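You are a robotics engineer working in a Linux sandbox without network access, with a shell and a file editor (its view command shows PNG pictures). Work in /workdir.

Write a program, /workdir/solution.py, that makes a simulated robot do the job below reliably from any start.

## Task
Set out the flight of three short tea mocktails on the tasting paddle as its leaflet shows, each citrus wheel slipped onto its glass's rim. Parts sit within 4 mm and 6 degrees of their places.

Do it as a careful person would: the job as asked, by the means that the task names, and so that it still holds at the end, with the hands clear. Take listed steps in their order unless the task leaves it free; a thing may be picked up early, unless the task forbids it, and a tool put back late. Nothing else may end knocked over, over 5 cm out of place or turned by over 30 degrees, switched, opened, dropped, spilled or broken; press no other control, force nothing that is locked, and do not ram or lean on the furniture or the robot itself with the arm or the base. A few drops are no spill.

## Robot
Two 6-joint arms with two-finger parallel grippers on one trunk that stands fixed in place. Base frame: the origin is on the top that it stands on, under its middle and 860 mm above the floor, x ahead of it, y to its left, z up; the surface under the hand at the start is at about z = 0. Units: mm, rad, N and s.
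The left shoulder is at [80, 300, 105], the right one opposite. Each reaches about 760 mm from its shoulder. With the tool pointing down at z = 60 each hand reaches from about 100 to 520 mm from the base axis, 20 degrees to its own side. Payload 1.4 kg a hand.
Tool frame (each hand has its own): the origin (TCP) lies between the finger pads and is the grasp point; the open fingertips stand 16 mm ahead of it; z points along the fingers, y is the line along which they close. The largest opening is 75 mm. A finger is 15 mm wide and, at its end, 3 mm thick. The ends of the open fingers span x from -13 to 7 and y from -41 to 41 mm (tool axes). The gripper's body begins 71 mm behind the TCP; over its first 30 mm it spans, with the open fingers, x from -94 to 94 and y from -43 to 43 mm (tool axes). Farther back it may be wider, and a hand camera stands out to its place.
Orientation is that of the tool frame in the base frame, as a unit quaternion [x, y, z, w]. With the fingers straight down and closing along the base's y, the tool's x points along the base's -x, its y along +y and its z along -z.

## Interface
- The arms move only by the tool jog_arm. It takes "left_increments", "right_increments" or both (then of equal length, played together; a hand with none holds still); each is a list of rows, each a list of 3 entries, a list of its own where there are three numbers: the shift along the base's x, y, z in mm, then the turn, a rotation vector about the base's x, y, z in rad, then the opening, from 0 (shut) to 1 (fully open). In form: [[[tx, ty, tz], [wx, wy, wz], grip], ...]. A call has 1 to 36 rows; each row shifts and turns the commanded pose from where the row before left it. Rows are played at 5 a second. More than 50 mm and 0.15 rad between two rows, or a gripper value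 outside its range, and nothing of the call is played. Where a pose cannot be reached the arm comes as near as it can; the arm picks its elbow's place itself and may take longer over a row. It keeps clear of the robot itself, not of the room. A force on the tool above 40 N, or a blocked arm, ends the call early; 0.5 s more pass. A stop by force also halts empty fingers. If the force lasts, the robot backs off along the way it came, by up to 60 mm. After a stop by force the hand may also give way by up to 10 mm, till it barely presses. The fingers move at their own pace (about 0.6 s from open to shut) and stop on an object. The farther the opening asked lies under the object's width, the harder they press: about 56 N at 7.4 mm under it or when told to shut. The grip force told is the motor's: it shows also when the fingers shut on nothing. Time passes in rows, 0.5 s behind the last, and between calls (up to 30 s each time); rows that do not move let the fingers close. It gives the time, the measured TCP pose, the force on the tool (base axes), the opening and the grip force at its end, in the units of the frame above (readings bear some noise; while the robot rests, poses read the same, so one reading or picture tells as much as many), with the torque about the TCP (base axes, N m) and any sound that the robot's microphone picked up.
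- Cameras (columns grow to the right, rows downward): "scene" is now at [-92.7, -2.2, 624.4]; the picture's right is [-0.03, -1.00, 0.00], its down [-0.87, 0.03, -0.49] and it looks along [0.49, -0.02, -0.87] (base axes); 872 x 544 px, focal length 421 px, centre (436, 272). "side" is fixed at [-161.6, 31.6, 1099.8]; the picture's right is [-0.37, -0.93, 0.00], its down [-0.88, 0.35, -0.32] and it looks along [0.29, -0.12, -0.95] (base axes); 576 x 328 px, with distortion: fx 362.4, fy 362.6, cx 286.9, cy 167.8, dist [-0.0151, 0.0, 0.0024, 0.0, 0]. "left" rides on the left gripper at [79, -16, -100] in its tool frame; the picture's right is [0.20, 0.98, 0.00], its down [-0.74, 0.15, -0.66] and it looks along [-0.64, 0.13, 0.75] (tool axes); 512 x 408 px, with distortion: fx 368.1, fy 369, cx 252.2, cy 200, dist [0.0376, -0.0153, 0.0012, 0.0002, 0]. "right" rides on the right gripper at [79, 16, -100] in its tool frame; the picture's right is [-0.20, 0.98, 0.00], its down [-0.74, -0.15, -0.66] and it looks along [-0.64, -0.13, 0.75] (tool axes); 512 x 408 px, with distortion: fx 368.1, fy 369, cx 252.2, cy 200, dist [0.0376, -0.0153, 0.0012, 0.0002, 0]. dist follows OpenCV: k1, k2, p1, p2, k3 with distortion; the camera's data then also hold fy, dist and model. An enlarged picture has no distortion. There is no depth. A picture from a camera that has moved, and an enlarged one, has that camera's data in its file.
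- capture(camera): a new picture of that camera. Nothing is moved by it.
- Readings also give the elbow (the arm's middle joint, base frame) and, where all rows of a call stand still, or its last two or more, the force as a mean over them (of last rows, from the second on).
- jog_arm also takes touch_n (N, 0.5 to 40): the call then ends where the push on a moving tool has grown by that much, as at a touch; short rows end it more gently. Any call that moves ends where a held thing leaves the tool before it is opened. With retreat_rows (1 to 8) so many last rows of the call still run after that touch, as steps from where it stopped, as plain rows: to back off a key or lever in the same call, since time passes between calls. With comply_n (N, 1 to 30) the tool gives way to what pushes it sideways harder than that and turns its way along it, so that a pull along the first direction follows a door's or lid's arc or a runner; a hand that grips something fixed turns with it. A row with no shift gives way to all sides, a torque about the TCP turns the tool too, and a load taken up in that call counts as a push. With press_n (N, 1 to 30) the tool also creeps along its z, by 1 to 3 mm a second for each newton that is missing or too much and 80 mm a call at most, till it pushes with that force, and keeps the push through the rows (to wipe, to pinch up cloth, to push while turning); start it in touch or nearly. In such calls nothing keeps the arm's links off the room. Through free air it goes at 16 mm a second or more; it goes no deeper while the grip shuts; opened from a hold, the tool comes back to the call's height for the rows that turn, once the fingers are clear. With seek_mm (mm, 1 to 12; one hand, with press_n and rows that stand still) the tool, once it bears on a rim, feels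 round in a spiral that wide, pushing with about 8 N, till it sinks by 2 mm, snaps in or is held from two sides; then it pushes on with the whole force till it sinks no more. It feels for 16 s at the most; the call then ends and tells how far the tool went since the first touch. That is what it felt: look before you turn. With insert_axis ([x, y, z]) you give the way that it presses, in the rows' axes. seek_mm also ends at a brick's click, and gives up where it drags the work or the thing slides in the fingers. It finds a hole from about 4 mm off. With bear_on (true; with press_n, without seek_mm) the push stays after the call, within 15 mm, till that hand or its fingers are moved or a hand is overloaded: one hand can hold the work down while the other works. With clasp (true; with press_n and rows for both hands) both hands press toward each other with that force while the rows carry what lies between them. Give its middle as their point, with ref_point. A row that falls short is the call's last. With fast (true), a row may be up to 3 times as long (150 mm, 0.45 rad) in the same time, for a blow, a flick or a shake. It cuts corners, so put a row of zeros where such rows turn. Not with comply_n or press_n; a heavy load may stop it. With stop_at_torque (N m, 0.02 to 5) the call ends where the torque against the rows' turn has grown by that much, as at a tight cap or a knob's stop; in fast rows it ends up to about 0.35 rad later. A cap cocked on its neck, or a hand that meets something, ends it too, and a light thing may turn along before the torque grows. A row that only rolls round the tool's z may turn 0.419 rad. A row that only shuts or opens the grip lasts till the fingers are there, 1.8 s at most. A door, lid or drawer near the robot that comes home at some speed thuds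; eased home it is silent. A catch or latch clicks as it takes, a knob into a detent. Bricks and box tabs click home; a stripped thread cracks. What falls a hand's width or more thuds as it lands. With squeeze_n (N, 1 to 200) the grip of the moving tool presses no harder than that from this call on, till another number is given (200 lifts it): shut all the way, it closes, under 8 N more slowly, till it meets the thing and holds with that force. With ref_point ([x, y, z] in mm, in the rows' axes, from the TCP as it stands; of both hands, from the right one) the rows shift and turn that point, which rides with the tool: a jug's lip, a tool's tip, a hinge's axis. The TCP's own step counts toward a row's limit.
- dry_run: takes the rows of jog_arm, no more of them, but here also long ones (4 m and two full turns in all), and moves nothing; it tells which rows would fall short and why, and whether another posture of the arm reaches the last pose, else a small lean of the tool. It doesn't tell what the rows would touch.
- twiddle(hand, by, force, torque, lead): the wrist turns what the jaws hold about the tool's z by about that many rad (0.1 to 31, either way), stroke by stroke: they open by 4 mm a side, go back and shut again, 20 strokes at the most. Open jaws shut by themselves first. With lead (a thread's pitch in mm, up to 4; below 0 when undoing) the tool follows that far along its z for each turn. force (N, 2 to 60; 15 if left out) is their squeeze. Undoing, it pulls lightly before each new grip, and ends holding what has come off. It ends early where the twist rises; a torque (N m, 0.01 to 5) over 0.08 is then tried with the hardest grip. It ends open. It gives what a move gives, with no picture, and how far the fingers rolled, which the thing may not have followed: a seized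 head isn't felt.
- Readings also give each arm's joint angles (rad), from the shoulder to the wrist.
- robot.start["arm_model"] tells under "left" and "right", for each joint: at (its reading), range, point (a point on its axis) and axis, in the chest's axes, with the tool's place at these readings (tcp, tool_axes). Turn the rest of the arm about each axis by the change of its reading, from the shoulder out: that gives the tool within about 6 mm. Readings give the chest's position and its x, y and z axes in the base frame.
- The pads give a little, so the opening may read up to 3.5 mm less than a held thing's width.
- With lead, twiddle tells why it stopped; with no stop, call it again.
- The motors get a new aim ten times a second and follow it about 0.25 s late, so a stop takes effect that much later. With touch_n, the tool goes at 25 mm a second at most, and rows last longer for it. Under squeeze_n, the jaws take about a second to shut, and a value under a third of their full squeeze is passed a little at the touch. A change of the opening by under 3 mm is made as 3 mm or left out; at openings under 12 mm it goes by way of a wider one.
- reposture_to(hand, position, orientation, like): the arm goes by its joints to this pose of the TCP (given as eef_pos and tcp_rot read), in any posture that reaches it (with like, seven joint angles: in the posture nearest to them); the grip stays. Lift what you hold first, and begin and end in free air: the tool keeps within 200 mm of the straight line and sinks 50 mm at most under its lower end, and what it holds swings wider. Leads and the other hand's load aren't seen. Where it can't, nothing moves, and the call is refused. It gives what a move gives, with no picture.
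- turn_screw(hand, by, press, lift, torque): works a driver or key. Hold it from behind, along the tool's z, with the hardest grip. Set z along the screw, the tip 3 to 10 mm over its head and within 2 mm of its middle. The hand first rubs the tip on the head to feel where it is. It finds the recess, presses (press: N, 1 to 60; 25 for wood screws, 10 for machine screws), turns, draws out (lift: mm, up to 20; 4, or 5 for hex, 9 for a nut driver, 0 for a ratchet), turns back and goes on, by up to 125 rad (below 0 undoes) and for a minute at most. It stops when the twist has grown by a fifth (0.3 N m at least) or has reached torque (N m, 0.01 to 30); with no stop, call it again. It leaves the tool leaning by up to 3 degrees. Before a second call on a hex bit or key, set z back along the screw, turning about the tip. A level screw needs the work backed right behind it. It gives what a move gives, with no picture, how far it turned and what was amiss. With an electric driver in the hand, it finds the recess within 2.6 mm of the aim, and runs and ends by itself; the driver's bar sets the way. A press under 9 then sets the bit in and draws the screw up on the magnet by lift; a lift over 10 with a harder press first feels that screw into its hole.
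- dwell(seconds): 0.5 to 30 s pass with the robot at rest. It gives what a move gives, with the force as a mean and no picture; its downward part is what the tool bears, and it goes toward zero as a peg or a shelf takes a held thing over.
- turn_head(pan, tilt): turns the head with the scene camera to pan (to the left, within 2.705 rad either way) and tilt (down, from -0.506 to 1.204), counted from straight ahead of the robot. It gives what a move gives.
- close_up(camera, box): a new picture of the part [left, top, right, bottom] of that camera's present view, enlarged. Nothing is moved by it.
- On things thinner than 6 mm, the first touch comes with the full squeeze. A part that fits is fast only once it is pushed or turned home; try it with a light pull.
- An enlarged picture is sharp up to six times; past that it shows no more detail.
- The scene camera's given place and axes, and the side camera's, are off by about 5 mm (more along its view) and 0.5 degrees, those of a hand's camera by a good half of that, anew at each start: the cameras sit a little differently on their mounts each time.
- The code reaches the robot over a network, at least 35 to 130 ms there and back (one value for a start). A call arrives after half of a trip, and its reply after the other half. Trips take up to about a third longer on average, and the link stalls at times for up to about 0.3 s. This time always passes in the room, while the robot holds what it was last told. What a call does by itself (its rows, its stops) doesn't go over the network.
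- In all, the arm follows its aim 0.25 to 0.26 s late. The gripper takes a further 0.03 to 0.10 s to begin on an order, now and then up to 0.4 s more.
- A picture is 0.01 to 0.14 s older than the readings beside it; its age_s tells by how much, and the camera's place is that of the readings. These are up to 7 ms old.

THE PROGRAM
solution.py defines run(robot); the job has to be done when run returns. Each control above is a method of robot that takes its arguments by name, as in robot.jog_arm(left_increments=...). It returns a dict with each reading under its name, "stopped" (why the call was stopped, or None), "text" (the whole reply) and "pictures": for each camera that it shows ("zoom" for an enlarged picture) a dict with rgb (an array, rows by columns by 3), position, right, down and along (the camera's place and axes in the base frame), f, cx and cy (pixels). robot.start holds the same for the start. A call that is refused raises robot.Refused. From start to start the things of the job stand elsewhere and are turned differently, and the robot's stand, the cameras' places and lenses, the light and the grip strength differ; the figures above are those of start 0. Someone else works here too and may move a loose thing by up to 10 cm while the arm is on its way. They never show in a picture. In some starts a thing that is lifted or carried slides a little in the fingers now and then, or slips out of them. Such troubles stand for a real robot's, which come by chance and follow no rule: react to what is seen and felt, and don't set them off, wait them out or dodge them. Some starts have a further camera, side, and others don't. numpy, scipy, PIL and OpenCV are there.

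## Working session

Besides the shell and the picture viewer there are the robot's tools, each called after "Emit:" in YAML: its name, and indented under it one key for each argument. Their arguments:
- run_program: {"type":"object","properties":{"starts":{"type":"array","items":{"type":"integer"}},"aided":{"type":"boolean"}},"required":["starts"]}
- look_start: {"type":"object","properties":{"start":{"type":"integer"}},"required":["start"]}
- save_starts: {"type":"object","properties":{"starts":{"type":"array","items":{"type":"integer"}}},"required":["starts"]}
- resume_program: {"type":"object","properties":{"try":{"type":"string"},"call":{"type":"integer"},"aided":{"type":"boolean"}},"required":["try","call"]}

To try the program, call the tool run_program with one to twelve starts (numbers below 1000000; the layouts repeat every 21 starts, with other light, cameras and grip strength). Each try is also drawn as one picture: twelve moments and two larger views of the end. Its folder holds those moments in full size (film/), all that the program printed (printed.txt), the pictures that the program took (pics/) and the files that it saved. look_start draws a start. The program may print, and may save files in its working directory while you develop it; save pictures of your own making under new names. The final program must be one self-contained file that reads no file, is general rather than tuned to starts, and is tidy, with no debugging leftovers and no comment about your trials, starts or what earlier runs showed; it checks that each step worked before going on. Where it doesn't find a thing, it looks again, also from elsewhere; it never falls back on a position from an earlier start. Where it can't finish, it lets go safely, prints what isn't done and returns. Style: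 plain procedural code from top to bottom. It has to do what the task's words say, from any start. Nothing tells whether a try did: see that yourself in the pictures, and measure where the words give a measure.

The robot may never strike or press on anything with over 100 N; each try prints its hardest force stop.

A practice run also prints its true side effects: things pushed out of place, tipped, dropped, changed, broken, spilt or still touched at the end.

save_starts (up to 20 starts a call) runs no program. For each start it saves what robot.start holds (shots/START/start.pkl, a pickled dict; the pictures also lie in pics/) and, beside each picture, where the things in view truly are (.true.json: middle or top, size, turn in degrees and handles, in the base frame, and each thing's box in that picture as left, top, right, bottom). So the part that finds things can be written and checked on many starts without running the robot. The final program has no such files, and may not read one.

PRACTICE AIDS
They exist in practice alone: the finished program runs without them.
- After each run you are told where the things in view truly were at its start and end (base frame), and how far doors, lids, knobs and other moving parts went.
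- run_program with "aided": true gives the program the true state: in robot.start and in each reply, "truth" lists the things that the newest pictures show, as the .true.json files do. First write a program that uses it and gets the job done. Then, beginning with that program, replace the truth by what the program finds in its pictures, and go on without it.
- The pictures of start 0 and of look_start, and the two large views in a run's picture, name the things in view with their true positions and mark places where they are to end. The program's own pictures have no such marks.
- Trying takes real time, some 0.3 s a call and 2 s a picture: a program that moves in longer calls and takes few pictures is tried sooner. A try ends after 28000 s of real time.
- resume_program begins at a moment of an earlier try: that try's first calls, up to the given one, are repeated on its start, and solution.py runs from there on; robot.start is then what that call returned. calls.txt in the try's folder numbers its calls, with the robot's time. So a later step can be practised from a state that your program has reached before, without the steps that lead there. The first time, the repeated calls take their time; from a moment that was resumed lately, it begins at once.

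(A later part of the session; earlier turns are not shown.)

```bash
cd /workdir; cat dev/p7_job.py
```

```text
# ---------------------------------------------------------------- grasps

def tip_grip(x, z, tilt):
    """A grip with the middle of the fingertips at this point of a flat thing."""
    return frame((x, 0, z)) @ hand_turn(0, tilt * DEG) @ frame((0, 0, -15))


def rind_grip(lean, tilt):
    """A grip across a wheel: on its thin faces the fingers would come down with full force and dent it."""
    return frame(turn=(0, lean * DEG, 0)) @ hand_turn(90 * DEG, tilt * DEG) @ frame((3, 0, -1))


def tilted(tilts, leans):
    return [turn @ frame(turn=(0, -tilt * DEG, 0)) @ frame(turn=(lean * DEG, 0, 0))
            for lean in leans for turn in ANY_TURN for tilt in tilts]


ANY_TURN = [frame(turn=heading * DEG * UP) for heading in range(0, 360, 15)]
HALF_TURNS = [np.eye(4), frame(turn=np.pi * UP)]
TILTS = (-15, 0, 10, 20, 27, 34, 41, 48)
WHEEL_DROP = 6.0

# For each kind of part: the tool's poses on it; the turns that leave it the same; the poses, with their
# costs, in which it may be let go at its place; its width and the fingers' openings before the grasp and
# after it; the squeeze; how far it is lifted from its stand and lowered into its place; its axis that counts;
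# by how many degrees it may turn as it is let go; and from which slant on it is set again.
HANDLING = {
    "flask": Record(grips=[frame(44 * UP) @ hand_turn(0, tilt * DEG) for tilt in TILTS + (-42, -50, -75, 58, 85)],
                    turns=ANY_TURN, settings=[(turn, 0) for turn in ANY_TURN],
                    width=38, before=58, after=52, squeeze=30, lift=14, entry=10, axis=2, wobble=(3, 3, 0), slant=5.7),
    "glass": Record(grips=[frame(86 * UP) @ hand_turn(0, tilt * DEG) for tilt in TILTS],
                    turns=ANY_TURN, settings=[(turn, 0) for turn in ANY_TURN],
                    width=58, before=75, after=72, squeeze=20, lift=12, entry=6, axis=2, wobble=(3, 3, 0), slant=5.7),
    "ball": Record(grips=[hand_turn(0, 0) @ frame((1, 0, -8))], turns=tilted((10, -5, 25, 40, -20, -35), (0, -12, 12)),
                   settings=[(frame(rise * UP) @ turn, 0.5 * rise) for turn in tilted((-10, 5, 15, 22, 30, 40), [0])
                             for rise in (0, 4, 8)],
                   width=30, before=44, after=35, squeeze=12, lift=15, entry=25, axis=None, wobble=0, slant=None),
    "wheel": Record(grips=[rind_grip(lean, tilt) for lean in (0, -13, 13, -26, 26) for tilt in TILTS[:6]],
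                    turns=HALF_TURNS,
                    settings=[(frame((-0.9, 0, -WHEEL_DROP), (0, lean * DEG, 0)) @ frame(WHEEL_DROP * UP) @ turn, abs(lean - 1))
                              for turn in HALF_TURNS for lean in (1, -3, 4)],
                    width=42, before=58, after=54, squeeze=7, lift=30, entry=28 - WHEEL_DROP, axis=1, wobble=(1, 3, 3), slant=5.2),
    "card": Record(grips=[turn @ tip_grip(x, 35.5, tilt) for turn in HALF_TURNS for x in (-22, -19, -10) for tilt in TILTS[2:7]],
                   turns=[np.eye(4)],
                   settings=[(frame((0, -0.4, 0), (lean * DEG, 0, 0)) @ turn, 0.5 * lean ** 2 + 40 * flipped)
                             for flipped, turn in enumerate(HALF_TURNS) for lean in (0, 1, 2, 3)],
                   width=2, before=20, after=6, squeeze=15, lift=18, entry=10, axis=1, wobble=(4, 2, 2), slant=3.8),
}
STAND_OFF = 45.0
HOVER = 16.0
CLEARING = drum([(55, 2), (55, 30)])


def backed(tool, distance):
    return tool @ frame((0, 0, -distance))


def way_up(pose):
    """The way in which a thing with this pose leaves its place: along its own axis, unless it lies on its side."""
    return pose[:3, 2] if pose[2, 2] > 0.9 else UP


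def chain_cost(model, stages, limit):
    """The summed cost of some poses, each with its opening and load; given up once it passes limit."""
    postures, total = [], 0.0
    for tool, _, _ in stages:
        postures.append(joints_for(model, tool))
        if joint_room(postures[-1]) < 0.025:
            return np.inf
    for joints, (_, width, load) in zip(postures, stages):
        total += pose_cost(model, joints, width, load)
        if total >= limit:
            return np.inf
    return total


def best_taking(model, thing, source, grip):
    """The cheapest turn of a grip about a thing at source."""
    how, best = HANDLING[thing.kind], Record(cost=np.inf)
    for turn in how.turns:
        tool = source @ turn @ grip
        stages = [(tool, how.before, ()), (backed(tool, STAND_OFF / 2), how.before, ()),
                  (backed(tool, STAND_OFF), how.before, ()), (frame(how.lift * way_up(source)) @ tool, how.width, ())]
        cost = chain_cost(model, stages, best.cost)
        if cost < best.cost:
            best = Record(cost=cost, hand=model.hand, turn=turn, grip=grip)
    return best


def best_setting(model, thing, target, grip):
    """The cheapest way to let go of a thing at target, with the tool at grip on it."""
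    how, best = HANDLING[thing.kind], Record(cost=np.inf)
    load = [(inv(grip), body) for body in thing.shape.solids]
    for setting, extra in how.settings:
        tool = target @ setting @ grip
        stages = [(tool, how.after, ()), (backed(tool, 15), how.after, ()), (backed(tool, 30), how.after, ()),
                  (frame((how.entry + HOVER) * way_up(target)) @ tool, how.width, load)]
        cost = extra + chain_cost(model, stages, best.cost - extra)
        if cost < best.cost:
            best = Record(cost=cost, setting=setting)
    return best


def best_carry(world, thing, source, target):
    """The hand and the grip that suit both the taking at source and the letting go at target."""
    best = Record(cost=np.inf)
    for hand in SIDE:
        model = surroundings(world, hand, thing)
        for grip in HANDLING[thing.kind].grips:
            taking = best_taking(model, thing, source, grip)
            if taking.cost < best.cost:
                taking.cost += best_setting(model, thing, target, grip).cost
                best = taking if taking.cost < best.cost else best
    return best


def place_of(world, kind, column):
    """What a part goes on, the part's pose on that, and how far over this pose it is let go."""
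    if kind == "ball":
        return Record(on=world.done["glass", column], pose=frame(27 * UP), drop=51.0)
    if kind == "wheel":
        return Record(on=world.done["glass", column], pose=frame((27, 0, 86.4), (0, 13 * DEG, 0)), drop=WHEEL_DROP)
    hollow = {"flask": FLASK_WELL, "glass": GLASS_WELL, "card": SLOT}[kind]
    return Record(on="paddle", pose=frame((COLUMNS[column], hollow.y, hollow.floor)), drop=0.0)


def target_of(world, place):
    return pose_of(world, place.on) @ place.pose @ frame(place.drop * UP)


def stopover(world, thing, place):
    """A free place, on the table or on a stand, by way of which a thing can get where no single carry reaches."""
    if thing.shape.stand:
        poses = [world.things[name].home.pose for (kind, _), name in world.done.items() if kind == thing.kind]
    else:
        room, spots = surroundings(world, "left", thing).room, world.random.uniform((120, -250), (400, 250), (40, 2))
        rests = FLASK_ON_SIDE if lean_of(pose_of(world, thing.name)) > 1 and thing.kind == "flask" else [frame(thing.shape.height * UP)]
        poses = [frame((x, y, 0)) @ rest for x, y in spots if gaps([(frame((x, y, 0)), CLEARING)], room).min() > 0
                 for rest in world.random.permutation(rests)[:4]]
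    for pose in poses:
        if best_carry(world, thing, pose, target_of(world, place)).cost < np.inf:
            plan = best_carry(world, thing, pose_of(world, thing.name), pose)
            if plan.cost < np.inf:
                return Record(on=None, pose=pose, drop=0.0), plan
    raise Trouble(f"no way is found to bring the {thing.name} to its place")
```

```bash
cd /workdir; cat dev/p8_run.py
```

```text
# ---------------------------------------------------------------- taking and setting down

FINGERTIP = (0, 0, 15)
MOST_SLANT = 5.7


def differ(pose, other, shift, turn):
    """Whether two poses are more than so many mm or degrees apart."""
    change = inv(pose) @ other
    return norm(change[:3, 3]) > shift or norm(turn_of(change)) > turn * DEG


def shift_hand(world, hand, way, distance, **options):
    glide(world, hand, frame(distance * way) @ pose_of(world, hand), FINGERTIP, way, 5.0, **options)


def still_held(world, thing):
    """Whether a thing is in the fingers: by their opening, or by sight where it is too thin for that."""
    hand, width = thing.parent, HANDLING[thing.kind].width
    jog(world, hand, [], 4)
    allow_slip(world, thing)
    seen = look(world, [hand], [thing], 15)[0]
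    if width > 4:
        return world.arms[hand].width > 0.8 * width
    seen = seen or look(world, ["scene"], [thing], 30)[0]
    return seen and (thing.shape.solids[0].planes @ np.r_[carried(grip_on(world, thing), FINGERTIP), 1]).max() < 3


def check_neighbours(world, hand, thing):
    """Makes sure that a thing, and all that stands near it on the table, is still where it was."""
    middle = pose_of(world, thing.name)[:3, 3]
    near = [other for other in known_things(world) if other.parent is None and other is not thing
            and norm(pose_of(world, other.name)[:3, 3] - middle) < 170 + other.shape.solids[0].radius
            and all(norm(pose_of(world, other.name)[:3, 3] - place) > 12 for place in other.refuted)]
    for other, seen in zip(near + [thing], look(world, [hand, "scene"], near + [thing], 140)):
        if seen is False:
            raise lose(world, other, "is not where it was")


def take(world, thing, plan):
    how, hand, source = HANDLING[thing.kind], plan.hand, pose_of(world, thing.name)

    def grasp(distance):
        return backed(pose_of(world, thing.name) @ plan.turn @ plan.grip, distance)

    def check_unmoved():
        if differ(source, pose_of(world, thing.name), 8, 8):
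            raise Trouble(f"the {thing.name} has been shifted")

    park(world, OTHER[hand])
    open_to(world, hand, how.before)
    model = arm_model(world, hand)
    travel(world, hand, raised(model, joints_for(model, grasp(STAND_OFF)), 145, 15))
    loosen(world, thing.name, spread((3, 3, 0), (0, 0, 2)), level_axes(source))
    check_neighbours(world, hand, thing)
    check_unmoved()
    travel(world, hand, joints_for(arm_model(world, hand), grasp(STAND_OFF)))
    for distance, tolerance in ((20, 1.2), (0, None)):
        if look(world, [hand], [thing], 30)[0] is False:
            raise shun(world, hand, lose(world, thing, "is not where it was"))
        check_unmoved()
        if glide(world, hand, grasp(distance), FINGERTIP, grasp(0)[:3, 2], 5.0, tolerance, turning=distance > 0)[0] > 4:
            raise shun(world, hand, f"the fingers were held up on their way to the {thing.name}")
    shut(world, hand, how.squeeze)
    if not -4 < world.arms[hand].width - how.width < 3:
        open_to(world, hand, how.before)
        raise lose(world, thing, "was not gripped")
    if thing.parent is None:
        thing.home = Record(on=None, pose=pose_of(world, thing.name), drop=0.0)
    world.fixtures += [(pose_of(world, thing.name), body) for body in thing.stand]
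    thing.stand = []
    put(world, thing, hand, inv(plan.grip), spread(0.1, (0.1, 2.5 if thing.kind == "wheel" else 0.1, 0.1)))
    shift_hand(world, hand, way_up(source), how.lift)
    if not still_held(world, thing):
        shift_hand(world, hand, -way_up(source), how.lift, give=4.5)
        open_to(world, hand, how.before)
        raise lose(world, thing, "did not come up with the fingers")


def marks_of(world, place):
    return [world.things[name] for name in dict.fromkeys(("paddle", place.on)) if name and place.on]


def set_down(world, thing, place):
    """Lines a held thing up over a place by sight, lowers it and lets it go."""
    how, hand, marks, planned = HANDLING[thing.kind], thing.parent, marks_of(world, place), grip_on(world, thing)
    plan = best_setting(surroundings(world, hand), thing, target_of(world, place), planned)
    if plan.cost == np.inf:
        if place.on:
            set_down(world, thing, thing.home)
        raise Trouble(f"the {thing.name} could not be set down as it was held")

    def above(rise):
        return frame(rise * way_up(target_of(world, place))) @ target_of(world, place) @ plan.setting @ grip_on(world, thing)

    def offset():
        return (inv(target_of(world, place)) @ pose_of(world, thing.name))[:3, 3] - plan.setting[:3, 3]

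    def lower(rise, **options):
        glide(world, hand, above(rise), inv(grip_on(world, thing))[:3, 3], -way_up(target_of(world, place)), 2.0, **options)

    park(world, OTHER[hand])
    travel(world, hand, joints_for(arm_model(world, hand), above(how.entry + HOVER)))
    allow_slip(world, thing)
    for attempt in range(6):
        verdicts = look(world, [hand, "scene"], marks + [thing], 70)
        if marks and verdicts[0] is False:
            raise lose(world, marks[0], "is not where it was")
        if differ(planned, grip_on(world, thing), 7, 8) or verdicts[-1] is False and not still_held(world, thing):
            raise Trouble(f"the {thing.name} has slid in the fingers")
        askew = differ(above(offset()[2]), pose_of(world, hand), np.inf, 2)
        if attempt and norm(offset()[:2]) < 0.8 + 0.1 * attempt:
            break
        lower(how.entry + 5, tolerance=0.6, turning=askew or not attempt)
    lower(0, give=4.5)
    allow_slip(world, thing)
    look(world, [hand, "scene"], marks + [thing], 70)
    if place.on and (offset()[2] > 3 + place.drop / 3 or norm(offset()[:2]) > 4):
        raise shun(world, hand, f"the {thing.name} did not go in")
    open_to(world, hand, how.after)
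    put(world, thing, place.on, place.pose @ frame(turn=turn_of(plan.setting)), spread(1.5, how.wobble))
    thing.lost = place.on is None
    shift_hand(world, hand, -pose_of(world, hand)[:3, 2], 30)


def sits_right(world, thing, place, cameras, slant=MOST_SLANT):
    """Whether a thing that was let go sits on its place; where it isn't seen there, the table is searched for it."""
    things, axis = marks_of(world, place) + [thing], HANDLING[thing.kind].axis
    if not look(world, cameras, things, 70)[-1]:
        for hand in SIDE:
            park(world, hand)
        if not look(world, ["scene"], things, 40)[-1]:
            thing.parent, thing.lost = None, True
            survey(world)
            if thing.lost:
                print(f"The {thing.name} cannot be made out on its place, nor anywhere else.")
                put(world, thing, place.on, place.pose, spread(1.5, 3))
    off = inv(pose_of(world, place.on) @ place.pose) @ pose_of(world, thing.name)
    if axis is None:
        return norm(off[:3, 3]) < 15
    return max(norm(off[:2, 3]), off[2, 3]) < 3.8 and abs(off[axis, axis]) > np.cos(slant * DEG)


def let_go(world, thing):
    """Lowers what may still hang in the fingers till it stands, and opens them."""
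    hand, thing.parent, thing.lost, thing.dropped = thing.parent, None, True, True
    if world.arms[hand].width > 0.4:
        with suppress(Trouble):
            shift_hand(world, hand, -UP, 200, give=5.0)
    open_to(world, hand, HANDLING[thing.kind].before)


def withdraw(world, hand):
    """Gets a hand out of touch after a trouble: upward with what it still holds, else back along its fingers."""
    for thing in held_by(world, hand):
        if not still_held(world, thing):
            print(f"The {thing.name} has slipped out of the fingers.")
            let_go(world, thing)
    if pose_of(world, hand)[2, 3] < 140:
        shift_hand(world, hand, UP if held_by(world, hand) else -pose_of(world, hand)[:3, 2], 30)


# ---------------------------------------------------------------- the job

# The leaflet's steps; the colours run from the paddle's far end to its handle.
STEPS = [("flask", ("red", "yellow", "green")), ("glass", (None,) * 3), ("ball", ("white",) * 3),
         ("wheel", ("orange", "lemon", "lime")), ("card", ("red", "yellow", "green"))]


def viewpoint(world, hand, target, swing):
    """Joint readings for a look at a target from above, with the arm swung about this far aside from it."""
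    model, foot = surroundings(world, hand), FEET[hand][:3, 3]
    for attempt in range(400):
        aside, reach, height, tilt = (swing, 300, 165, 10 * DEG) + world.random.normal(0, (0.2, 40, 20, 0.15)) * attempt / 100
        out = np.arctan2(*(target - foot)[1::-1]) - SIDE[hand] * aside
        place = foot + (reach * np.cos(out), reach * np.sin(out), max(height, 145))
        joints = joints_for(model, frame(place) @ hand_turn(np.arctan2(*(target - place)[1::-1]), tilt))
        if joint_room(joints) > 0.04 and arm_gaps(model, joints, FULL_OPENING).min() > 28:
            return joints
    raise Trouble(f"no room for the {hand} hand to look from")


def calibrate(world, hand):
    """Learns an arm's errors by looking at the paddle from several sides."""
    paddle, seen = world.things["paddle"], 0
    park(world, OTHER[hand])
    for swing in (0, 0.3, -0.75):
        travel(world, hand, viewpoint(world, hand, pose_of(world, "paddle")[:3, 3], swing))
        picture = take_picture(world, hand)
        observe_fingers(world, picture)
        if look(world, ["scene"], [paddle], 100)[0] is False:
            raise lose(world, paddle, "is not where it was")
        seen += bool(verdict(world, [picture], paddle))
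    if seen < 2:
        raise Trouble(f"the {hand} hand's camera did not make out the paddle")
    world.arms[hand].known = True


def get_bearings(world):
    """Looks for whatever is newly lost, and gets to know the arms once the paddle is found."""
    newly_lost = any(not thing.sought for thing in lost_things(world))
    unseen = survey(world) if newly_lost else None
    for hand in SIDE:
        if not (world.arms[hand].known or world.things["paddle"].lost):
            calibrate(world, hand)
    if newly_lost:
        search(world, unseen)


def open_columns(world, kind):
    """The columns that lack a part of this kind and are ready for it."""
    return [column for column in range(3) if (kind, column) not in world.done
            and (kind not in ("ball", "wheel") or ("glass", column) in world.done)]


def candidates(world, kind, colours):
    """The parts at hand for each open column; one that is held or sits badly comes before all others."""
    waiting = [thing for thing in known_things(world) if thing.kind == kind and thing.name not in world.done.values()]
    begun = {thing.column: [thing] for thing in waiting if thing.parent and thing.column in open_columns(world, kind)}
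    return begun or {column: [thing for thing in waiting if thing.colour == colours[column]]
                     for column in open_columns(world, kind) if any(thing.colour == colours[column] for thing in waiting)}


def next_carry(world, kind, choices):
    """The part to go on with, its column, the place to bring it to, and how to take it."""
    middle = np.mean([pose_of(world, thing.name)[:3, 3] for things in choices.values() for thing in things], 0)
    places = {column: place_of(world, kind, column) for column in choices}
    for column in sorted(places, key=lambda column: -norm(target_of(world, places[column])[:3, 3] - middle)):
        if choices[column][0].parent in SIDE:
            return choices[column][0], column, places[column], None
        plans = [best_carry(world, thing, pose_of(world, thing.name), target_of(world, places[column])) for thing in choices[column]]
        best = np.argmin([plan.cost for plan in plans])
        if plans[best].cost < np.inf:
            return choices[column][best], column, places[column], plans[best]
    column = world.random.choice(list(places))
    thing = choices[column][world.random.integers(len(choices[column]))]
    return thing, column, *stopover(world, thing, places[column])


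def bring(world, kind, choices, attempt):
    """Carries one part to its place, or to a stopover, and checks how it sits there."""
    thing, thing.column, place, plan = next_carry(world, kind, choices)
    if plan:
        take(world, thing, plan)
    hand, thing.place = thing.parent, place
    set_down(world, thing, place)
    if place.on and sits_right(world, thing, place, [hand, "scene"], HANDLING[kind].slant if attempt < 6 else MOST_SLANT):
        world.done[kind, thing.column] = thing.name
        if kind in ("flask", "glass"):
            put(world, thing, place.on, place.pose, spread((0.4, 0.4, 0.1), 0.1))
    elif place.on:
        print(f"The {thing.name} does not sit right; setting it again.")


def set_out(world, kind, colours):
    """One step of the leaflet: brings the three parts of a kind to their places, trying again after any trouble."""
    searches, troubles = 0, []
    for attempt in range(20):
        if not open_columns(world, kind) or searches == 3 or len(troubles) - len(set(troubles)) == 5:
            break
        try:
            get_bearings(world)
            choices = candidates(world, kind, colours)
            if choices and not world.things["paddle"].lost:
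                bring(world, kind, choices, attempt)
            else:
                searches += 1
                print("Not found: " + ", ".join(thing.name for thing in lost_things(world)) + ".")
                for thing in lost_things(world):
                    thing.sought = searches == 3
        except Trouble as trouble:
            print(f"Trying again: {trouble}.")
            troubles.append(str(trouble))
            for hand in SIDE:
                with suppress(Trouble):
                    withdraw(world, hand)
    if open_columns(world, kind):
        clear_hands(world)


def inspect(world):
    """Looks at every part once more with the hands clear, and strikes off those that no longer sit right."""
    clear_hands(world)
    for key, name in list(world.done.items()):
        with suppress(Trouble):
            if not sits_right(world, world.things[name], world.things[name].place, ["scene"]):
                print(f"The {name} no longer sits right.")
                del world.done[key]


def clear_hands(world):
    """Puts back what is still held, else lowers it till it stands, and parks the arms."""
    for hand in SIDE:
        for thing in held_by(world, hand):
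            with suppress(Trouble):
                set_down(world, thing, thing.home)
        for thing in held_by(world, hand):
            with suppress(Trouble):
                let_go(world, thing)
                withdraw(world, hand)
        with suppress(Trouble):
            park(world, hand)


def run(robot):
    world = new_world(robot)
    for steps in (STEPS[:3], STEPS, STEPS):
        if any(open_columns(world, kind) for kind, _ in steps):
            for kind, colours in steps:
                set_out(world, kind, colours)
            inspect(world)
    clear_hands(world)
    missing = [f"{kind} {column + 1}" for kind, _ in STEPS for column in range(3) if (kind, column) not in world.done]
    print("Not done, counted from the paddle's far end: " + ", ".join(missing) if missing else "The flight is set out.")
```

```bash
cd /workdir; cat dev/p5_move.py
```

```text
# ---------------------------------------------------------------- moving

FULL_OPENING = 75.0
PARK_SWING = 125 * DEG
ARMS_APART = 9.0


def shun(world, hand, why):
    """Notes that something went wrong in an arm's present posture, and gives the trouble to raise."""
    world.shunned.append((hand, world.arms[hand].joints))
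    return Trouble(why)


def jog(world, hand, steps, rests=0, **options):
    """Plays steps of six numbers, then rests for some rows."""
    steps, grip = list(steps) + [np.zeros(6)] * rests, world.arms[hand].grip
    for first in range(0, len(steps), 36):
        rows = [[step[:3].tolist(), step[3:].tolist(), grip] for step in steps[first:first + 36]]
        reply = world.robot.jog_arm(**{hand + "_increments": rows}, **options)
        note_readings(world, reply)
        hindrance = reply["stopped"] or next((key for key in reply if "out of reach" in key), None)
        if hindrance:
            raise shun(world, hand, f"the {hand} arm was stopped: {hindrance}")


def open_to(world, hand, width):
    world.arms[hand].grip = width / FULL_OPENING
    jog(world, hand, [], 3)


def shut(world, hand, squeeze):
    world.arms[hand].grip = 0.0
    jog(world, hand, [], 6, squeeze_n=squeeze)


def steps_between(poses):
    return np.array([np.r_[b[:3, 3] - a[:3, 3], turn_of(b @ inv(a))] for a, b in zip(poses, poses[1:])])


def joints_for(model, tool):
    """The joint readings at which the tool truly has this pose."""
    return inverse(model.foot, tool) - model.errors


def tool_at(model, joints):
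    return forward(model.foot, joints + model.errors)


def follow(world, hand, path, pace):
    """Moves through these joint readings, at about pace mm a row."""
    path = [world.arms[hand].joints] + path
    aims = path[:1]
    for start, end in zip(path, path[1:]):
        steps = steps_between([forward(FEET[hand], joints) for joints in np.linspace(start, end, 9)])
        count = int(8 * max(norm(steps[:, :3], axis=1).max(), 250 * norm(steps[:, 3:], axis=1).max()) / pace) + 1
        aims += list(np.linspace(start, end, count + 1)[1:])
    jog(world, hand, steps_between([forward(FEET[hand], aim) for aim in aims]), 1)


def glide(world, hand, goal, point, way, stride, tolerance=None, turning=False, give=18.0):
    """Moves a point that rides with the tool along a way, to where it is with the tool at goal.

    The joints jump where they turn back but run true while they keep going, so the move is made
    in short strides that each take out a share of the drift. It ends early where it is blocked.
    Gives how far the point still is from its place, along the way and aside of it.
    """
    target, asked, first = carried(goal, point), 0.0, None
    for _ in range(40):
        tool = pose_of(world, hand)
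        at = carried(tool, point)
        ahead = (target - at) @ way
        aside = target - at - ahead * way
        first = ahead if first is None else first
        if ahead < 0.8 and (tolerance is None or norm(aside) < tolerance) or asked - (first - ahead) > give:
            break
        advance = np.clip(ahead, 0, stride / (1 + norm(aside) / 3))
        turn = turn_of(goal @ inv(tool))
        turn = 0.4 * turn * (turning and norm(turn) > 0.8 * DEG) / max(1, norm(turn) / 0.1)
        moved = frame(at + advance * way + 0.6 * aside / max(1, norm(aside) / 8), turn) @ frame(-at) @ tool
        step = steps_between([joints_pose(world, hand, pose) for pose in (tool, moved)])
        jog(world, hand, step)
        asked += advance
    return ahead, norm(aside)


def joints_pose(world, hand, tool):
    """The pose that the robot reads where the tool truly has this one."""
    joints = joints_for(arm_model(world, hand), tool)
    if np.isnan(joints).any():
        raise Trouble(f"the {hand} arm is too short")
    return forward(FEET[hand], joints)


# ---------------------------------------------------------------- keeping clear

def packed(bodies):
    return Record(planes=[(body.planes @ inv(pose)).T for pose, body in bodies],
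                  middles=np.array([carried(pose, body.middle) for pose, body in bodies]),
                  radii=np.array([body.radius for _, body in bodies]))


def surroundings(world, hand, without=None):
    """An arm's model, with all that it has to keep clear of while the other arm is parked."""
    things = [thing for thing in known_things(world)
              if thing is not without and thing.parent not in SIDE and not (thing.kind == "ball" and thing.parent)]
    other_arm = arm_bodies(FEET[OTHER[hand]], parked(OTHER[hand]))
    bodies = thing_bodies(world, things) + world.fixtures + other_arm
    if without is not None:
        bodies += [(pose_of(world, without.name), body) for body in without.stand]
    model = arm_model(world, hand)
    model.room, model.other_arm = packed(bodies), packed(other_arm)
    model.shunned = [joints for name, joints in world.shunned if name == hand]
    return model


def gaps(movers, room, most=30.0):
    """For each body in the room, how near the movers come to it."""
    found = np.full(len(room.radii), most)
    for pose, mover in movers:
        middle, points = carried(pose, mover.middle), carried(pose, mover.skin)
        for index in np.flatnonzero(norm(room.middles - middle, axis=1) - room.radii - mover.radius < found):
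            planes = room.planes[index]
            if (middle @ planes[:3] + planes[3]).max() - mover.radius < found[index]:
                found[index] = min(found[index], (points @ planes[:3] + planes[3]).max(1).min())
    return found


def arm_gaps(model, joints, width, load=()):
    """The gaps around an arm, its hand and its load; the load is given in the tool's frame.

    The robot keeps clear of itself by its readings, so those gaps are taken as read.
    """
    movers = hand_bodies(model.hand, np.eye(4), width) + list(load)
    links, read_links = arm_bodies(model.foot, joints + model.errors), arm_bodies(FEET[model.hand], joints)
    hand, read_hand = [[(tool @ pose, body) for pose, body in movers]
                       for tool in (tool_at(model, joints), forward(FEET[model.hand], joints))]
    return np.r_[gaps(hand + links[2:], model.room),
                 gaps(read_hand, packed(read_links[:2] + [(foot, PLATE_ROOM) for foot in FEET.values()])),
                 gaps(read_hand + read_links[2:], model.other_arm, 30 + ARMS_APART) - ARMS_APART]


def pose_cost(model, joints, width, load):
    """How tight and how awkward a posture is, or how like one that went wrong; infinite where it touches something."""
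    found = arm_gaps(model, joints, width, load)
    if found.min() < 0.5:
        return np.inf
    slant = np.pi - lean_of(tool_at(model, joints)) - 10 * DEG
    return (3 * np.exp(-found[found < 30] / 4).sum() + np.exp(-joint_room(joints) / 0.05)
            + 0.1 * np.square(joints[4:]).sum() + 1.2 * slant ** 2
            + sum(3 * np.exp(-np.square(joints - other).sum() / 0.1) for other in model.shunned))


def raised(model, joints, height, inward=0.0, tilt=0.0, swing=0.0):
    """Joint readings with the tool moved to a height and toward the arm's foot, leaning forward as it must."""
    joints = joints + (swing, 0, 0, 0, 0, 0)
    tool, out = tool_at(model, joints), np.array([np.cos(joints[0]), np.sin(joints[0]), 0])
    place = np.r_[tool[:2, 3] - inward * out[:2], max(height, tool[2, 3])]
    for more in np.arange(0, 70, 5) * DEG:
        found = joints_for(model, frame(place, (tilt + more) * np.cross(out, UP)) @ frame(turn=turn_of(tool)))
        if joint_room(found) > 0.03:
            return found
    return joints


def shortfall(model, path, width, load, limit):
    """By how much a path comes nearer to things than it should; more room is asked away from its ends."""
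    ends = [(tool_at(model, joints)[:3, 3], arm_gaps(model, joints, width, load).min()) for joints in (path[0], path[-1])]
    worst = 0.0
    for start, end in zip(path, path[1:]):
        for joints in np.linspace(start, end, int(abs(end - start) @ (25, 25, 20, 12, 10, 6)) + 2)[1:]:
            place = tool_at(model, joints)[:3, 3]
            wanted = min([22.0] + [0.65 * gap - 1.0 + 0.1 * norm(place - at) for at, gap in ends])
            worst = max(worst, wanted - arm_gaps(model, joints, width, load).min())
            if worst >= limit:
                return worst
    return worst


def travel(world, hand, goal):
    """Takes the arm to these joint readings, up and over all that stands on the table."""
    start, model, width = world.arms[hand].joints, surroundings(world, hand), world.arms[hand].width
    load = [(inv(pose_of(world, hand)) @ pose, body) for pose, body in thing_bodies(world, held_by(world, hand))]
    near = norm((tool_at(model, goal) - tool_at(model, start))[:2, 3]) < 80
    heights = [0, 110] * bool(near or load) + [145, 170, 200, 230, 260]
    best, least = None, 8.0
    for attempt in range(300):
        height = heights[attempt] if attempt < len(heights) else world.random.uniform(130, 300)
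        sides = []
        for joints in (start, goal):
            aside = world.random.uniform((-40, -0.2, -0.3), (100, 0.4, 0.3)) * (attempt >= len(heights))
            halfway = (tool_at(model, joints)[2, 3] + height) / 2
            sides.append([joints, raised(model, joints, halfway, *(world.random.uniform() * aside)),
                          raised(model, joints, height, *aside)])
        path = sides[0] + sides[1][::-1]
        short = shortfall(model, path, width, load, least)
        if short < least:
            best, least = path, short
        if least <= attempt / 40:
            break
    if best is None:
        raise Trouble(f"no clear way for the {hand} arm")
    follow(world, hand, best[1:], 18.0 if load else 28.0)


def parked(hand, swing=PARK_SWING):
    """Joint readings with the hand drawn in and raised, swung to the arm's own side."""
    return np.r_[swing * SIDE[hand], inverse(np.eye(4), frame((260, 0, 230)) @ hand_turn(0, 25 * DEG))[1:]]


def park(world, hand, swing=PARK_SWING):
    """Takes an arm out of the way; one that holds something stays over the table."""
    goal = parked(hand, 30 * DEG if held_by(world, hand) else swing)
    if abs(world.arms[hand].joints - goal).max() > 0.2:
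        travel(world, hand, goal)
```

```bash
cd /workdir; cat dev/seg.py; python3 dev/judge.py 027 2>&1 | grep -A22 start46 | cut -c1-220 | head -50
```

```text
"seg.py run from to [filter]: log lines between two calls; by default only lines about the part in work"
import sys,glob,re
d=glob.glob('/workdir/runs/%s'%sys.argv[1])[0];a,b=int(sys.argv[2]),int(sys.argv[3]);flt=sys.argv[4] if len(sys.argv)>4 else None
call=0;cur=''
for l in open(d+'/log.txt'):
    m=re.match(r'\[(\d+)\]',l)
    if m: call=int(m[1])
    m=re.search(r'== (\w+ \w+)',l)
    if m: cur=m[1]
    if a<=call<=b:
        if l.startswith('    ') and not (re.search(flt,l) if flt else ' '+cur+' ' in l): continue
        print(re.sub(r'\s+',' ',l.strip()).replace('[ ','[').replace(' ]',']').replace('-0. ','0 ').replace('0. ','0 ')[:150])
```

```bash
cd /workdir; grep -n -E "==|Trying|not sit|Not |slipped|cannot|no longer" runs/027_start46/log.txt | cut -c1-200 | tail -60
```

```text
58:[32] == yellow flask 0 right 6.3 tilt 48 t None
78:[76] Trying again: laid down.
119:[91] == red flask 0 left 0.1 tilt 10 t 201.4
158:[157] == yellow flask 1 right 5.1 tilt 48 t None
195:[211] Trying again: the yellow flask did not go in.
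220:[270] == green flask 2 right 0.1 tilt 10 t None
264:[335] == glass 7 2 left 0.2 tilt 10 t None
272:[341] Trying again: the glass 7 is not where it was.
306:[349] == glass 6 2 left 0.2 tilt 10 t 486.5
346:[411] == glass 5 1 left 0.5 tilt 10 t None
382:[470] == glass 7 0 left 0.7 tilt 20 t None
416:[534] == ball 14 2 left 19.7 tilt 5 t None
461:[606] == ball 15 1 left 19.7 tilt 5 t None
509:[677] == ball 16 0 left 19.8 tilt 5 t None
593:[762] == orange wheel 0 right 13.2 tilt 15 t None
621:[836] Trying again: the orange wheel could not be set down as it was held.
644:[850] == orange wheel 0 right 13.4 tilt 15 t 1016.3
669:[926] Trying again: the orange wheel could not be set down as it was held.
692:[941] == orange wheel 0 right 13.9 tilt 15 t 1117.9
704:[964] Trying again: the orange wheel was not gripped.
727:[980] == orange wheel 0 right 14.0 tilt 15 t 1180.7
755:[1055] Trying again: the orange wheel could not be set down as it was held.
778:[1070] == orange wheel 0 right 14.3 tilt 15 t 1278.6
806:[1146] Trying again: the orange wheel could not be set down as it was held.
829:[1161] == orange wheel 0 right 14.9 tilt 15 t 1376.8
841:[1182] Trying again: the orange wheel was not gripped.
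864:[1199] == orange wheel 0 left 10.6 tilt 27 t 1435.8
901:[1276] == lemon wheel 1 right 7.2 tilt 0 t None
908:[1281] Trying again: the lemon wheel is not where it was.
928:[1289] == lemon wheel 1 right 9.4 tilt 0 t 1551.5
972:[1369] == lime wheel 2 right 2.9 tilt 0 t None
977:[1373] Trying again: the lime wheel is not where it was.
1023:[1434] Not found: lime wheel.
```

```bash
cd /workdir; cat dev/p6_find.py
```

```text
# ---------------------------------------------------------------- finding things

# Least and most hue (degrees), saturation and brightness.
COLOURS = {"red": ((-25, 0.4, 0.1), (14, 1, 1)), "orange": ((19, 0.5, 0.3), (39, 1, 1)),
           "yellow": ((31, 0.5, 0.2), (58, 1, 1)), "lemon": ((41, 0.45, 0.2), (64, 1, 1)),
           "green": ((60, 0.25, 0.1), (160, 1, 1)), "lime": ((67, 0.3, 0.1), (160, 1, 1)),
           "white": ((-60, 0, 0.4), (300, 0.24, 1)), "black": ((-60, 0, 0), (300, 0.45, 0.42))}
TABLE_LOW, TABLE_HIGH = (0, -620), (540, 620)


def colour_mask(picture, colour):
    hsv = cv2.cvtColor(cv2.blur(picture.rgb.astype(np.float32) / 255, (3, 3)), cv2.COLOR_RGB2HSV)
    hsv[..., 0] = (hsv[..., 0] + 60) % 360 - 60
    return cv2.inRange(hsv, *np.array(COLOURS[colour], float)).astype(np.float32) / 255


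def likeness(picture, thing, mask, relative, guesses, blur):
    """How well a picture shows a thing's outline and colour, for each of many changes of its pose."""
    tint, scores = np.ones(len(guesses)), np.zeros(len(guesses))
    if thing.colour:
        tint = sample(mask, moved_pixels(picture, thing.shape.patch, relative, guesses)).mean(1)
    if tint.max() > 0.4:
        edge = thing.shape.outline(inv(relative)[:3, 3])
        edge = edge[::len(edge) // 100 + 1]
        roundness = 1 - np.square(doubled(drawn(picture, edge, relative)[1]).mean(0)).sum()
        scores[tint > 0.4] = edge_scores(picture, edge, relative, guesses[tint > 0.4], blur) * np.sqrt(abs(roundness))
    return scores * np.sqrt(tint)


def likely_poses(world, picture, thing, rests, least_score):
    """The few poses at which a picture looks most like a thing that rests in one of these ways, each with its score."""
    back, mask = inv(camera_pose(world, picture.camera)), thing.colour and colour_mask(picture, thing.colour)
    step = 6.0 if thing.kind in ("paddle", "tray") else 3.0
    places = np.mgrid[TABLE_LOW[0]:TABLE_HIGH[0]:step, TABLE_LOW[1]:TABLE_HIGH[1]:step, 0:1].reshape(3, -1).T
    pixels = project(picture, carried(back, places + rests[0][2, 3] * UP))
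    places = places[(pixels > 0).all(1) & (pixels < picture.size).all(1)]
    cells, scores = places[:, :2] // (inv(back)[2, 3] * step / 15) @ (1, 100), np.zeros((len(places), len(rests)))
    for cell in np.unique(cells):
        middle = places[cells == cell].mean(0)
        for k, rest in enumerate(rests):
            relative = back @ frame(middle) @ rest
            shifts = np.pad((places[cells == cell] - middle) @ rest[:3, :3], ((0, 0), (0, 3)))
            scores[cells == cell, k] = likeness(picture, thing, mask, relative, shifts, 0.45 * step * picture.f / relative[2, 3])
    best, found = scores.max(1), []
    while len(found) < 8 and best.max(initial=0) > least_score:
        index = best.argmax()
        found.append((best[index], frame(places[index]) @ rests[scores[index].argmax()]))
        best[norm(places - places[index], axis=1) < 5 * step] = 0
    return found


def level_axes(pose):
    """The table's axes in the frame of a thing with this pose."""
    return frame(turn=-turn_of(pose))


def find_resting(world, pictures, thing, rests, play, least_score):
    """Searches pictures for a thing that rests in one of these ways, give or take so many mm and degrees."""
    others = [other for other in known_things(world) if other.parent not in SIDE]
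    taken = packed([(pose_of(world, other.name), body) for other in others for body in other.shape.solids]
                   + FIXTURES[:3] + [(foot, ARM_FOOT) for foot in FEET.values()])
    found = []
    for picture in pictures:
        eye, bodies = camera_pose(world, picture.camera)[:3, 3], covers(world, picture.camera, thing)
        for score, pose in likely_poses(world, picture, thing, rests, least_score):
            covered = hidden(carried(pose, thing.shape.outline(carried(inv(pose), eye))[:, :3]), eye, bodies).mean()
            score -= 0.1 * sum(norm(pose[:3, 3] - place) < 12 for place in thing.refuted)
            if covered < 0.6 and -6 < gaps([(pose, body) for body in thing.shape.solids], taken).min() < 10:
                found.append((score, pose, picture))
    for score, pose, picture in sorted(found, key=lambda entry: -entry[0]):
        thing.stand = thing.shape.stand
        put(world, thing, None, pose, spread(0, 0))
        loosen(world, thing.name, spread((50, 50, play), (play, play, 20)), level_axes(pose))
        seen_within = pose_cov(spread((4, 4, 1e3), (1e3, 1e3, 4)), level_axes(pose))
        update(world, as_seen(world, picture.camera, thing.name)[1], inv(seen_within), np.zeros(6))
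        if score > least_score - 0.1 and verdict(world, [picture], thing):
            return
    thing.lost = True


FLASK_ON_SIDE = [frame(19 * UP, heading * DEG * UP) @ frame((-35, 0, 0), (0, 90 * DEG, 0)) for heading in range(0, 360, 8)]


def find(world, pictures, thing):
    """Notes where pictures show a lost thing; a flask that was dropped may be on its side or on the paddle."""
    upright = [frame(thing.shape.height * UP, turn * UP) for turn in thing.shape.turns]
    find_resting(world, pictures, thing, upright, 0.015, thing.shape.least_score)
    if thing.lost and thing.dropped and thing.kind == "flask":
        rests = [frame(height * UP) @ rest for height in (0, PADDLE_TOP) for rest in upright + FLASK_ON_SIDE]
        find_resting(world, pictures, thing, rests, 2.0, 0.21)


def lost_things(world):
    return [thing for thing in world.things.values() if thing.lost]


def lose(world, thing, why):
    """Notes that a thing is not where it was thought to be, and gives the trouble to raise."""
    thing.refuted.append(pose_of(world, thing.name)[:3, 3])
    thing.parent, thing.lost = None, True
    return Trouble(f"the {thing.name} {why}")


TABLE_POINTS = np.mgrid[35:490:30, -570:571:30, 15:16].reshape(3, -1).T


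def in_sight(lens, pose, bodies):
    """Which of the table's points a camera with this pose has plainly in view."""
    points = carried(inv(pose), TABLE_POINTS)
    seen = (points[:, 2] > 0) & (abs(project(lens, points) / lens.size - 0.5) < 0.44).all(1)
    seen[seen] = ~hidden(TABLE_POINTS[seen], pose[:3, 3], bodies, 6.0)
    return seen


def survey(world):
    """Looks over the table from above with the arms swung back and, while anything is lost, swung forward.

    Gives the points of the table that stayed unseen.
    """
    unseen, empty = np.ones(len(TABLE_POINTS), bool), [hand for hand in SIDE if not held_by(world, hand)]
    for swing in (PARK_SWING, 0.0):
        for hand in SIDE:
            park(world, hand, swing)
        for hand in empty:
            follow(world, hand, [np.r_[swing * SIDE[hand], 0.3, 0.75, 1.45, 0, 0]], 28.0)
        pictures = [take_picture(world, "scene", [(x, y, z) for x in (10, 490) for y in ys for z in (0, 90)])
                    for ys in ((-230, 230), (-600, -150), (150, 600))]
        for thing in known_things(world) if swing else []:
            if thing.parent is None and verdict(world, pictures, thing) is False:
                thing.lost = True
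        for thing in lost_things(world):
            find(world, pictures, thing)
        unseen &= ~in_sight(world.cameras["scene"], camera_pose(world, "scene"), covers(world, "scene", world.things["paddle"]))
        for hand in empty:
            follow(world, hand, [parked(hand, swing)], 28.0)
        if not lost_things(world):
            break
    return unseen


def lookout(world, hand, unseen):
    """The joint readings at which a hand's camera has most of these points of the table near and in view."""
    model, lens, best = surroundings(world, hand), world.cameras[hand], Record(hand=hand, seen=unseen & False)
    others = thing_bodies(world, known_things(world)) + robot_bodies(world, OTHER[hand]) + FIXTURES[1:3]
    for attempt in range(5000):
        if attempt > 3000 and best.seen.any():
            joints = world.random.normal(best.joints, world.random.uniform(0.02, 0.2))
        else:
            joints = world.random.uniform((-2.3, -0.9, 0.8, 0.5, -0.9, -2.0), (2.3, 0.8, 2.1, 1.5, 0.9, 2.0))
        tool = tool_at(model, joints)
        camera = tool @ lens.mount
        if joint_room(joints) < 0.04 or not (165 < tool[2, 3] < 330 and camera[2, 3] > 200 and tool[2, 2] < -0.6):
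            continue
        seen = unseen & (norm((TABLE_POINTS - camera[:3, 3])[:, :2], axis=1) < 1.3 * camera[2, 3]) & in_sight(lens, camera, [])
        if seen.sum() > best.seen.sum():
            own = arm_bodies(model.foot, joints + model.errors) + hand_bodies(hand, tool, FULL_OPENING, False)
            seen &= in_sight(lens, camera, own)
        if seen.sum() > best.seen.sum():
            seen &= in_sight(lens, camera, others)
        if seen.sum() > best.seen.sum() and arm_gaps(model, joints, FULL_OPENING).min() > 25:
            best.joints, best.seen = joints, seen
    return best


def search(world, unseen):
    """Looks for what is still lost with the hands' cameras, first at the points of the table that stayed unseen."""
    for _ in range(12):
        if not lost_things(world) or any(held_by(world, hand) for hand in SIDE):
            break
        view = max([lookout(world, hand, unseen) for hand in SIDE], key=lambda view: view.seen.sum())
        if not view.seen.any():
            unseen = np.ones(len(unseen), bool)
            continue
        park(world, OTHER[view.hand])
        open_to(world, view.hand, FULL_OPENING)
        travel(world, view.hand, view.joints)
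        picture, unseen = take_picture(world, view.hand), unseen & ~view.seen
        for thing in lost_things(world):
            find(world, [picture], thing)
    for thing in lost_things(world):
        thing.sought = True
```

```bash
cd /workdir; python3 dev/seg.py 027_start46 755 850 | head -60; ls runs/027_start46 runs/027_start46/film
```

```text
[755] sits yellow flask True [-0.1 -0.6 0 0 0 0.]
[756] sits green flask True [0 -0.9 0 0.1 0 -0.]
[757] sits glass 6 True [-0.3 -0.7 0 0.1 0 0.]
[758] sits glass 5 True [0.2 -0.1 -0.1 0 0 0.]
[759] sits glass 7 True [-0.1 -0.2 -1.4 0.1 -0.2 0.]
[760] sits ball 14 True [0.1 0.1 -0.6 18.5 -22.5 59.7]
[761] WIDE ball 15 True 0.36 0.51 [0.2 0.3 0.1 0.8 0.5 0.] err [-0.5 1.2 -1.2] tilt 20/14.5
[761] sits ball 15 True [0.2 -0.3 -1.2 8.3 -12.7 59.8]
s ball 16 0.39/40 [0 0 -0.1 0 0 -0.] err [0 1.1 -2.4] tilt 20/15.1
[762] sits ball 16 True [-0.5 0.7 -0.9 11.8 -11.8 89.4]
[762] == orange wheel 0 right 13.2 tilt 15 t None
[764] travel right [371. -225.5 145.8] miss [1.8 -1.7 0.8]
r orange wheel 0.34/160 [0.3 1.4 0 0.1 0 -4.] err [-1.2 2.8 0.5] tilt 0/0.0
s orange wheel 0.45/153 [-0.8 -1.1 0 0 0 -0.4] err [-0.4 1.6 0.5] tilt 0/0.0
[767] travel right [382.6 -223. 73.] miss [-0.8 0 0.4]
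r orange wheel 0.38/63 [-1.5 0.6 -1.1 0.2 0.3 -0.3] err [-0.5 1.6 0.5] tilt 0/0.0
[775] glide -0.1 0.1 in 7
r orange wheel 0.35/151 [0.1 1.1 0.5 0.2 0.1 -0.2] err [-0.5 1.7 0.5] tilt 0/0.0
[781] glide 0.3 0.3 in 5
[782] shut 39.9 5.8
[790] glide -0.3 1.1 in 8
r orange wheel 0.53/151 [0.1 -0.2 0.9 -0.5 -1.4 -0.9] err [-1.3 1.9 0.3] tilt 1/1.4
[793] travel right [372.5 -219.4 66.] miss [-0.5 0.7 -0.3]
r orange wheel 0.52/150 [0 -0.1 0.4 0.5 -0.3 -0.2] err [-1.4 1.7 0.5] tilt 1/1.6
s orange wheel 0.51/148 [-0.3 0.2 -0.3 0.1 -0.3 -0.2] err [-1.1 1.8 0.2] tilt 1/1.9
[805] glide 0.4 0.1 in 10
r orange wheel 0.50/151 [0 -0.1 0.2 0.1 -0.2 -0.] err [-1.8 0.9 0.] tilt 1/1.4
s orange wheel 0.54/146 [-1.2 0.5 0.1 0.2 0.1 -0.1] err [-0.9 1.8 0.1] tilt 1/1.4
[808] glide -0.9 0.6 in 1
r orange wheel 0.49/152 [0 -0.1 0.1 0.1 0 -0.] err [-0.9 1.5 -0.3] tilt 1/1.4
s orange wheel 0.57/148 [-0.1 0.2 -0.2 0.1 -0.1 0.] err [-0.7 1.5 -0.5] tilt 1/1.6
[825] glide 0.5 0.4 in 15
r orange wheel 0.46/151 [0.1 -0.2 0.4 0.2 -0.3 -0.1] err [-1.4 2. 0.4] tilt 1/1.8
s orange wheel 0.67/147 [-0.4 0.4 0 0.1 0.1 -0.] err [-0.9 2.2 0.4] tilt 1/1.7
[827] release orange wheel [-0.5 0.2 0.9 2.5 0.7 179.2] grip [-0.7 -5.9 -14.7]
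[836] glide 0.7 0.4 in 8
[836] Trying again: the orange wheel could not be set down as it was held.
[842] glide -0.2 0.4 in 6
[842] survey ['orange wheel']
[843] travel right [-86. -508. 222.8] miss [0 0 -0.8]
s orange wheel 0.37/152 [0.2 0.3 0 0 0 -1.3] err [-1.2 2.3 0.5] tilt 0/0.0
[848] find orange wheel [374.8 -220.7]
[850] == orange wheel 0 right 13.4 tilt 15 t 1016.3
runs/027_start46:
calls.txt
events.pkl
film
film.png
fits.pkl
log.pkl
log.txt
pics
printed.txt
solution.py

runs/027_start46/film:
00_0s.png
01_91s.png
02_134s.png
03_237s.png
04_375s.png
05_527s.png
06_812s.png
07_1068s.png
08_1326s.png
09_1632s.png
10_1912s.png
11_2301s.png
```

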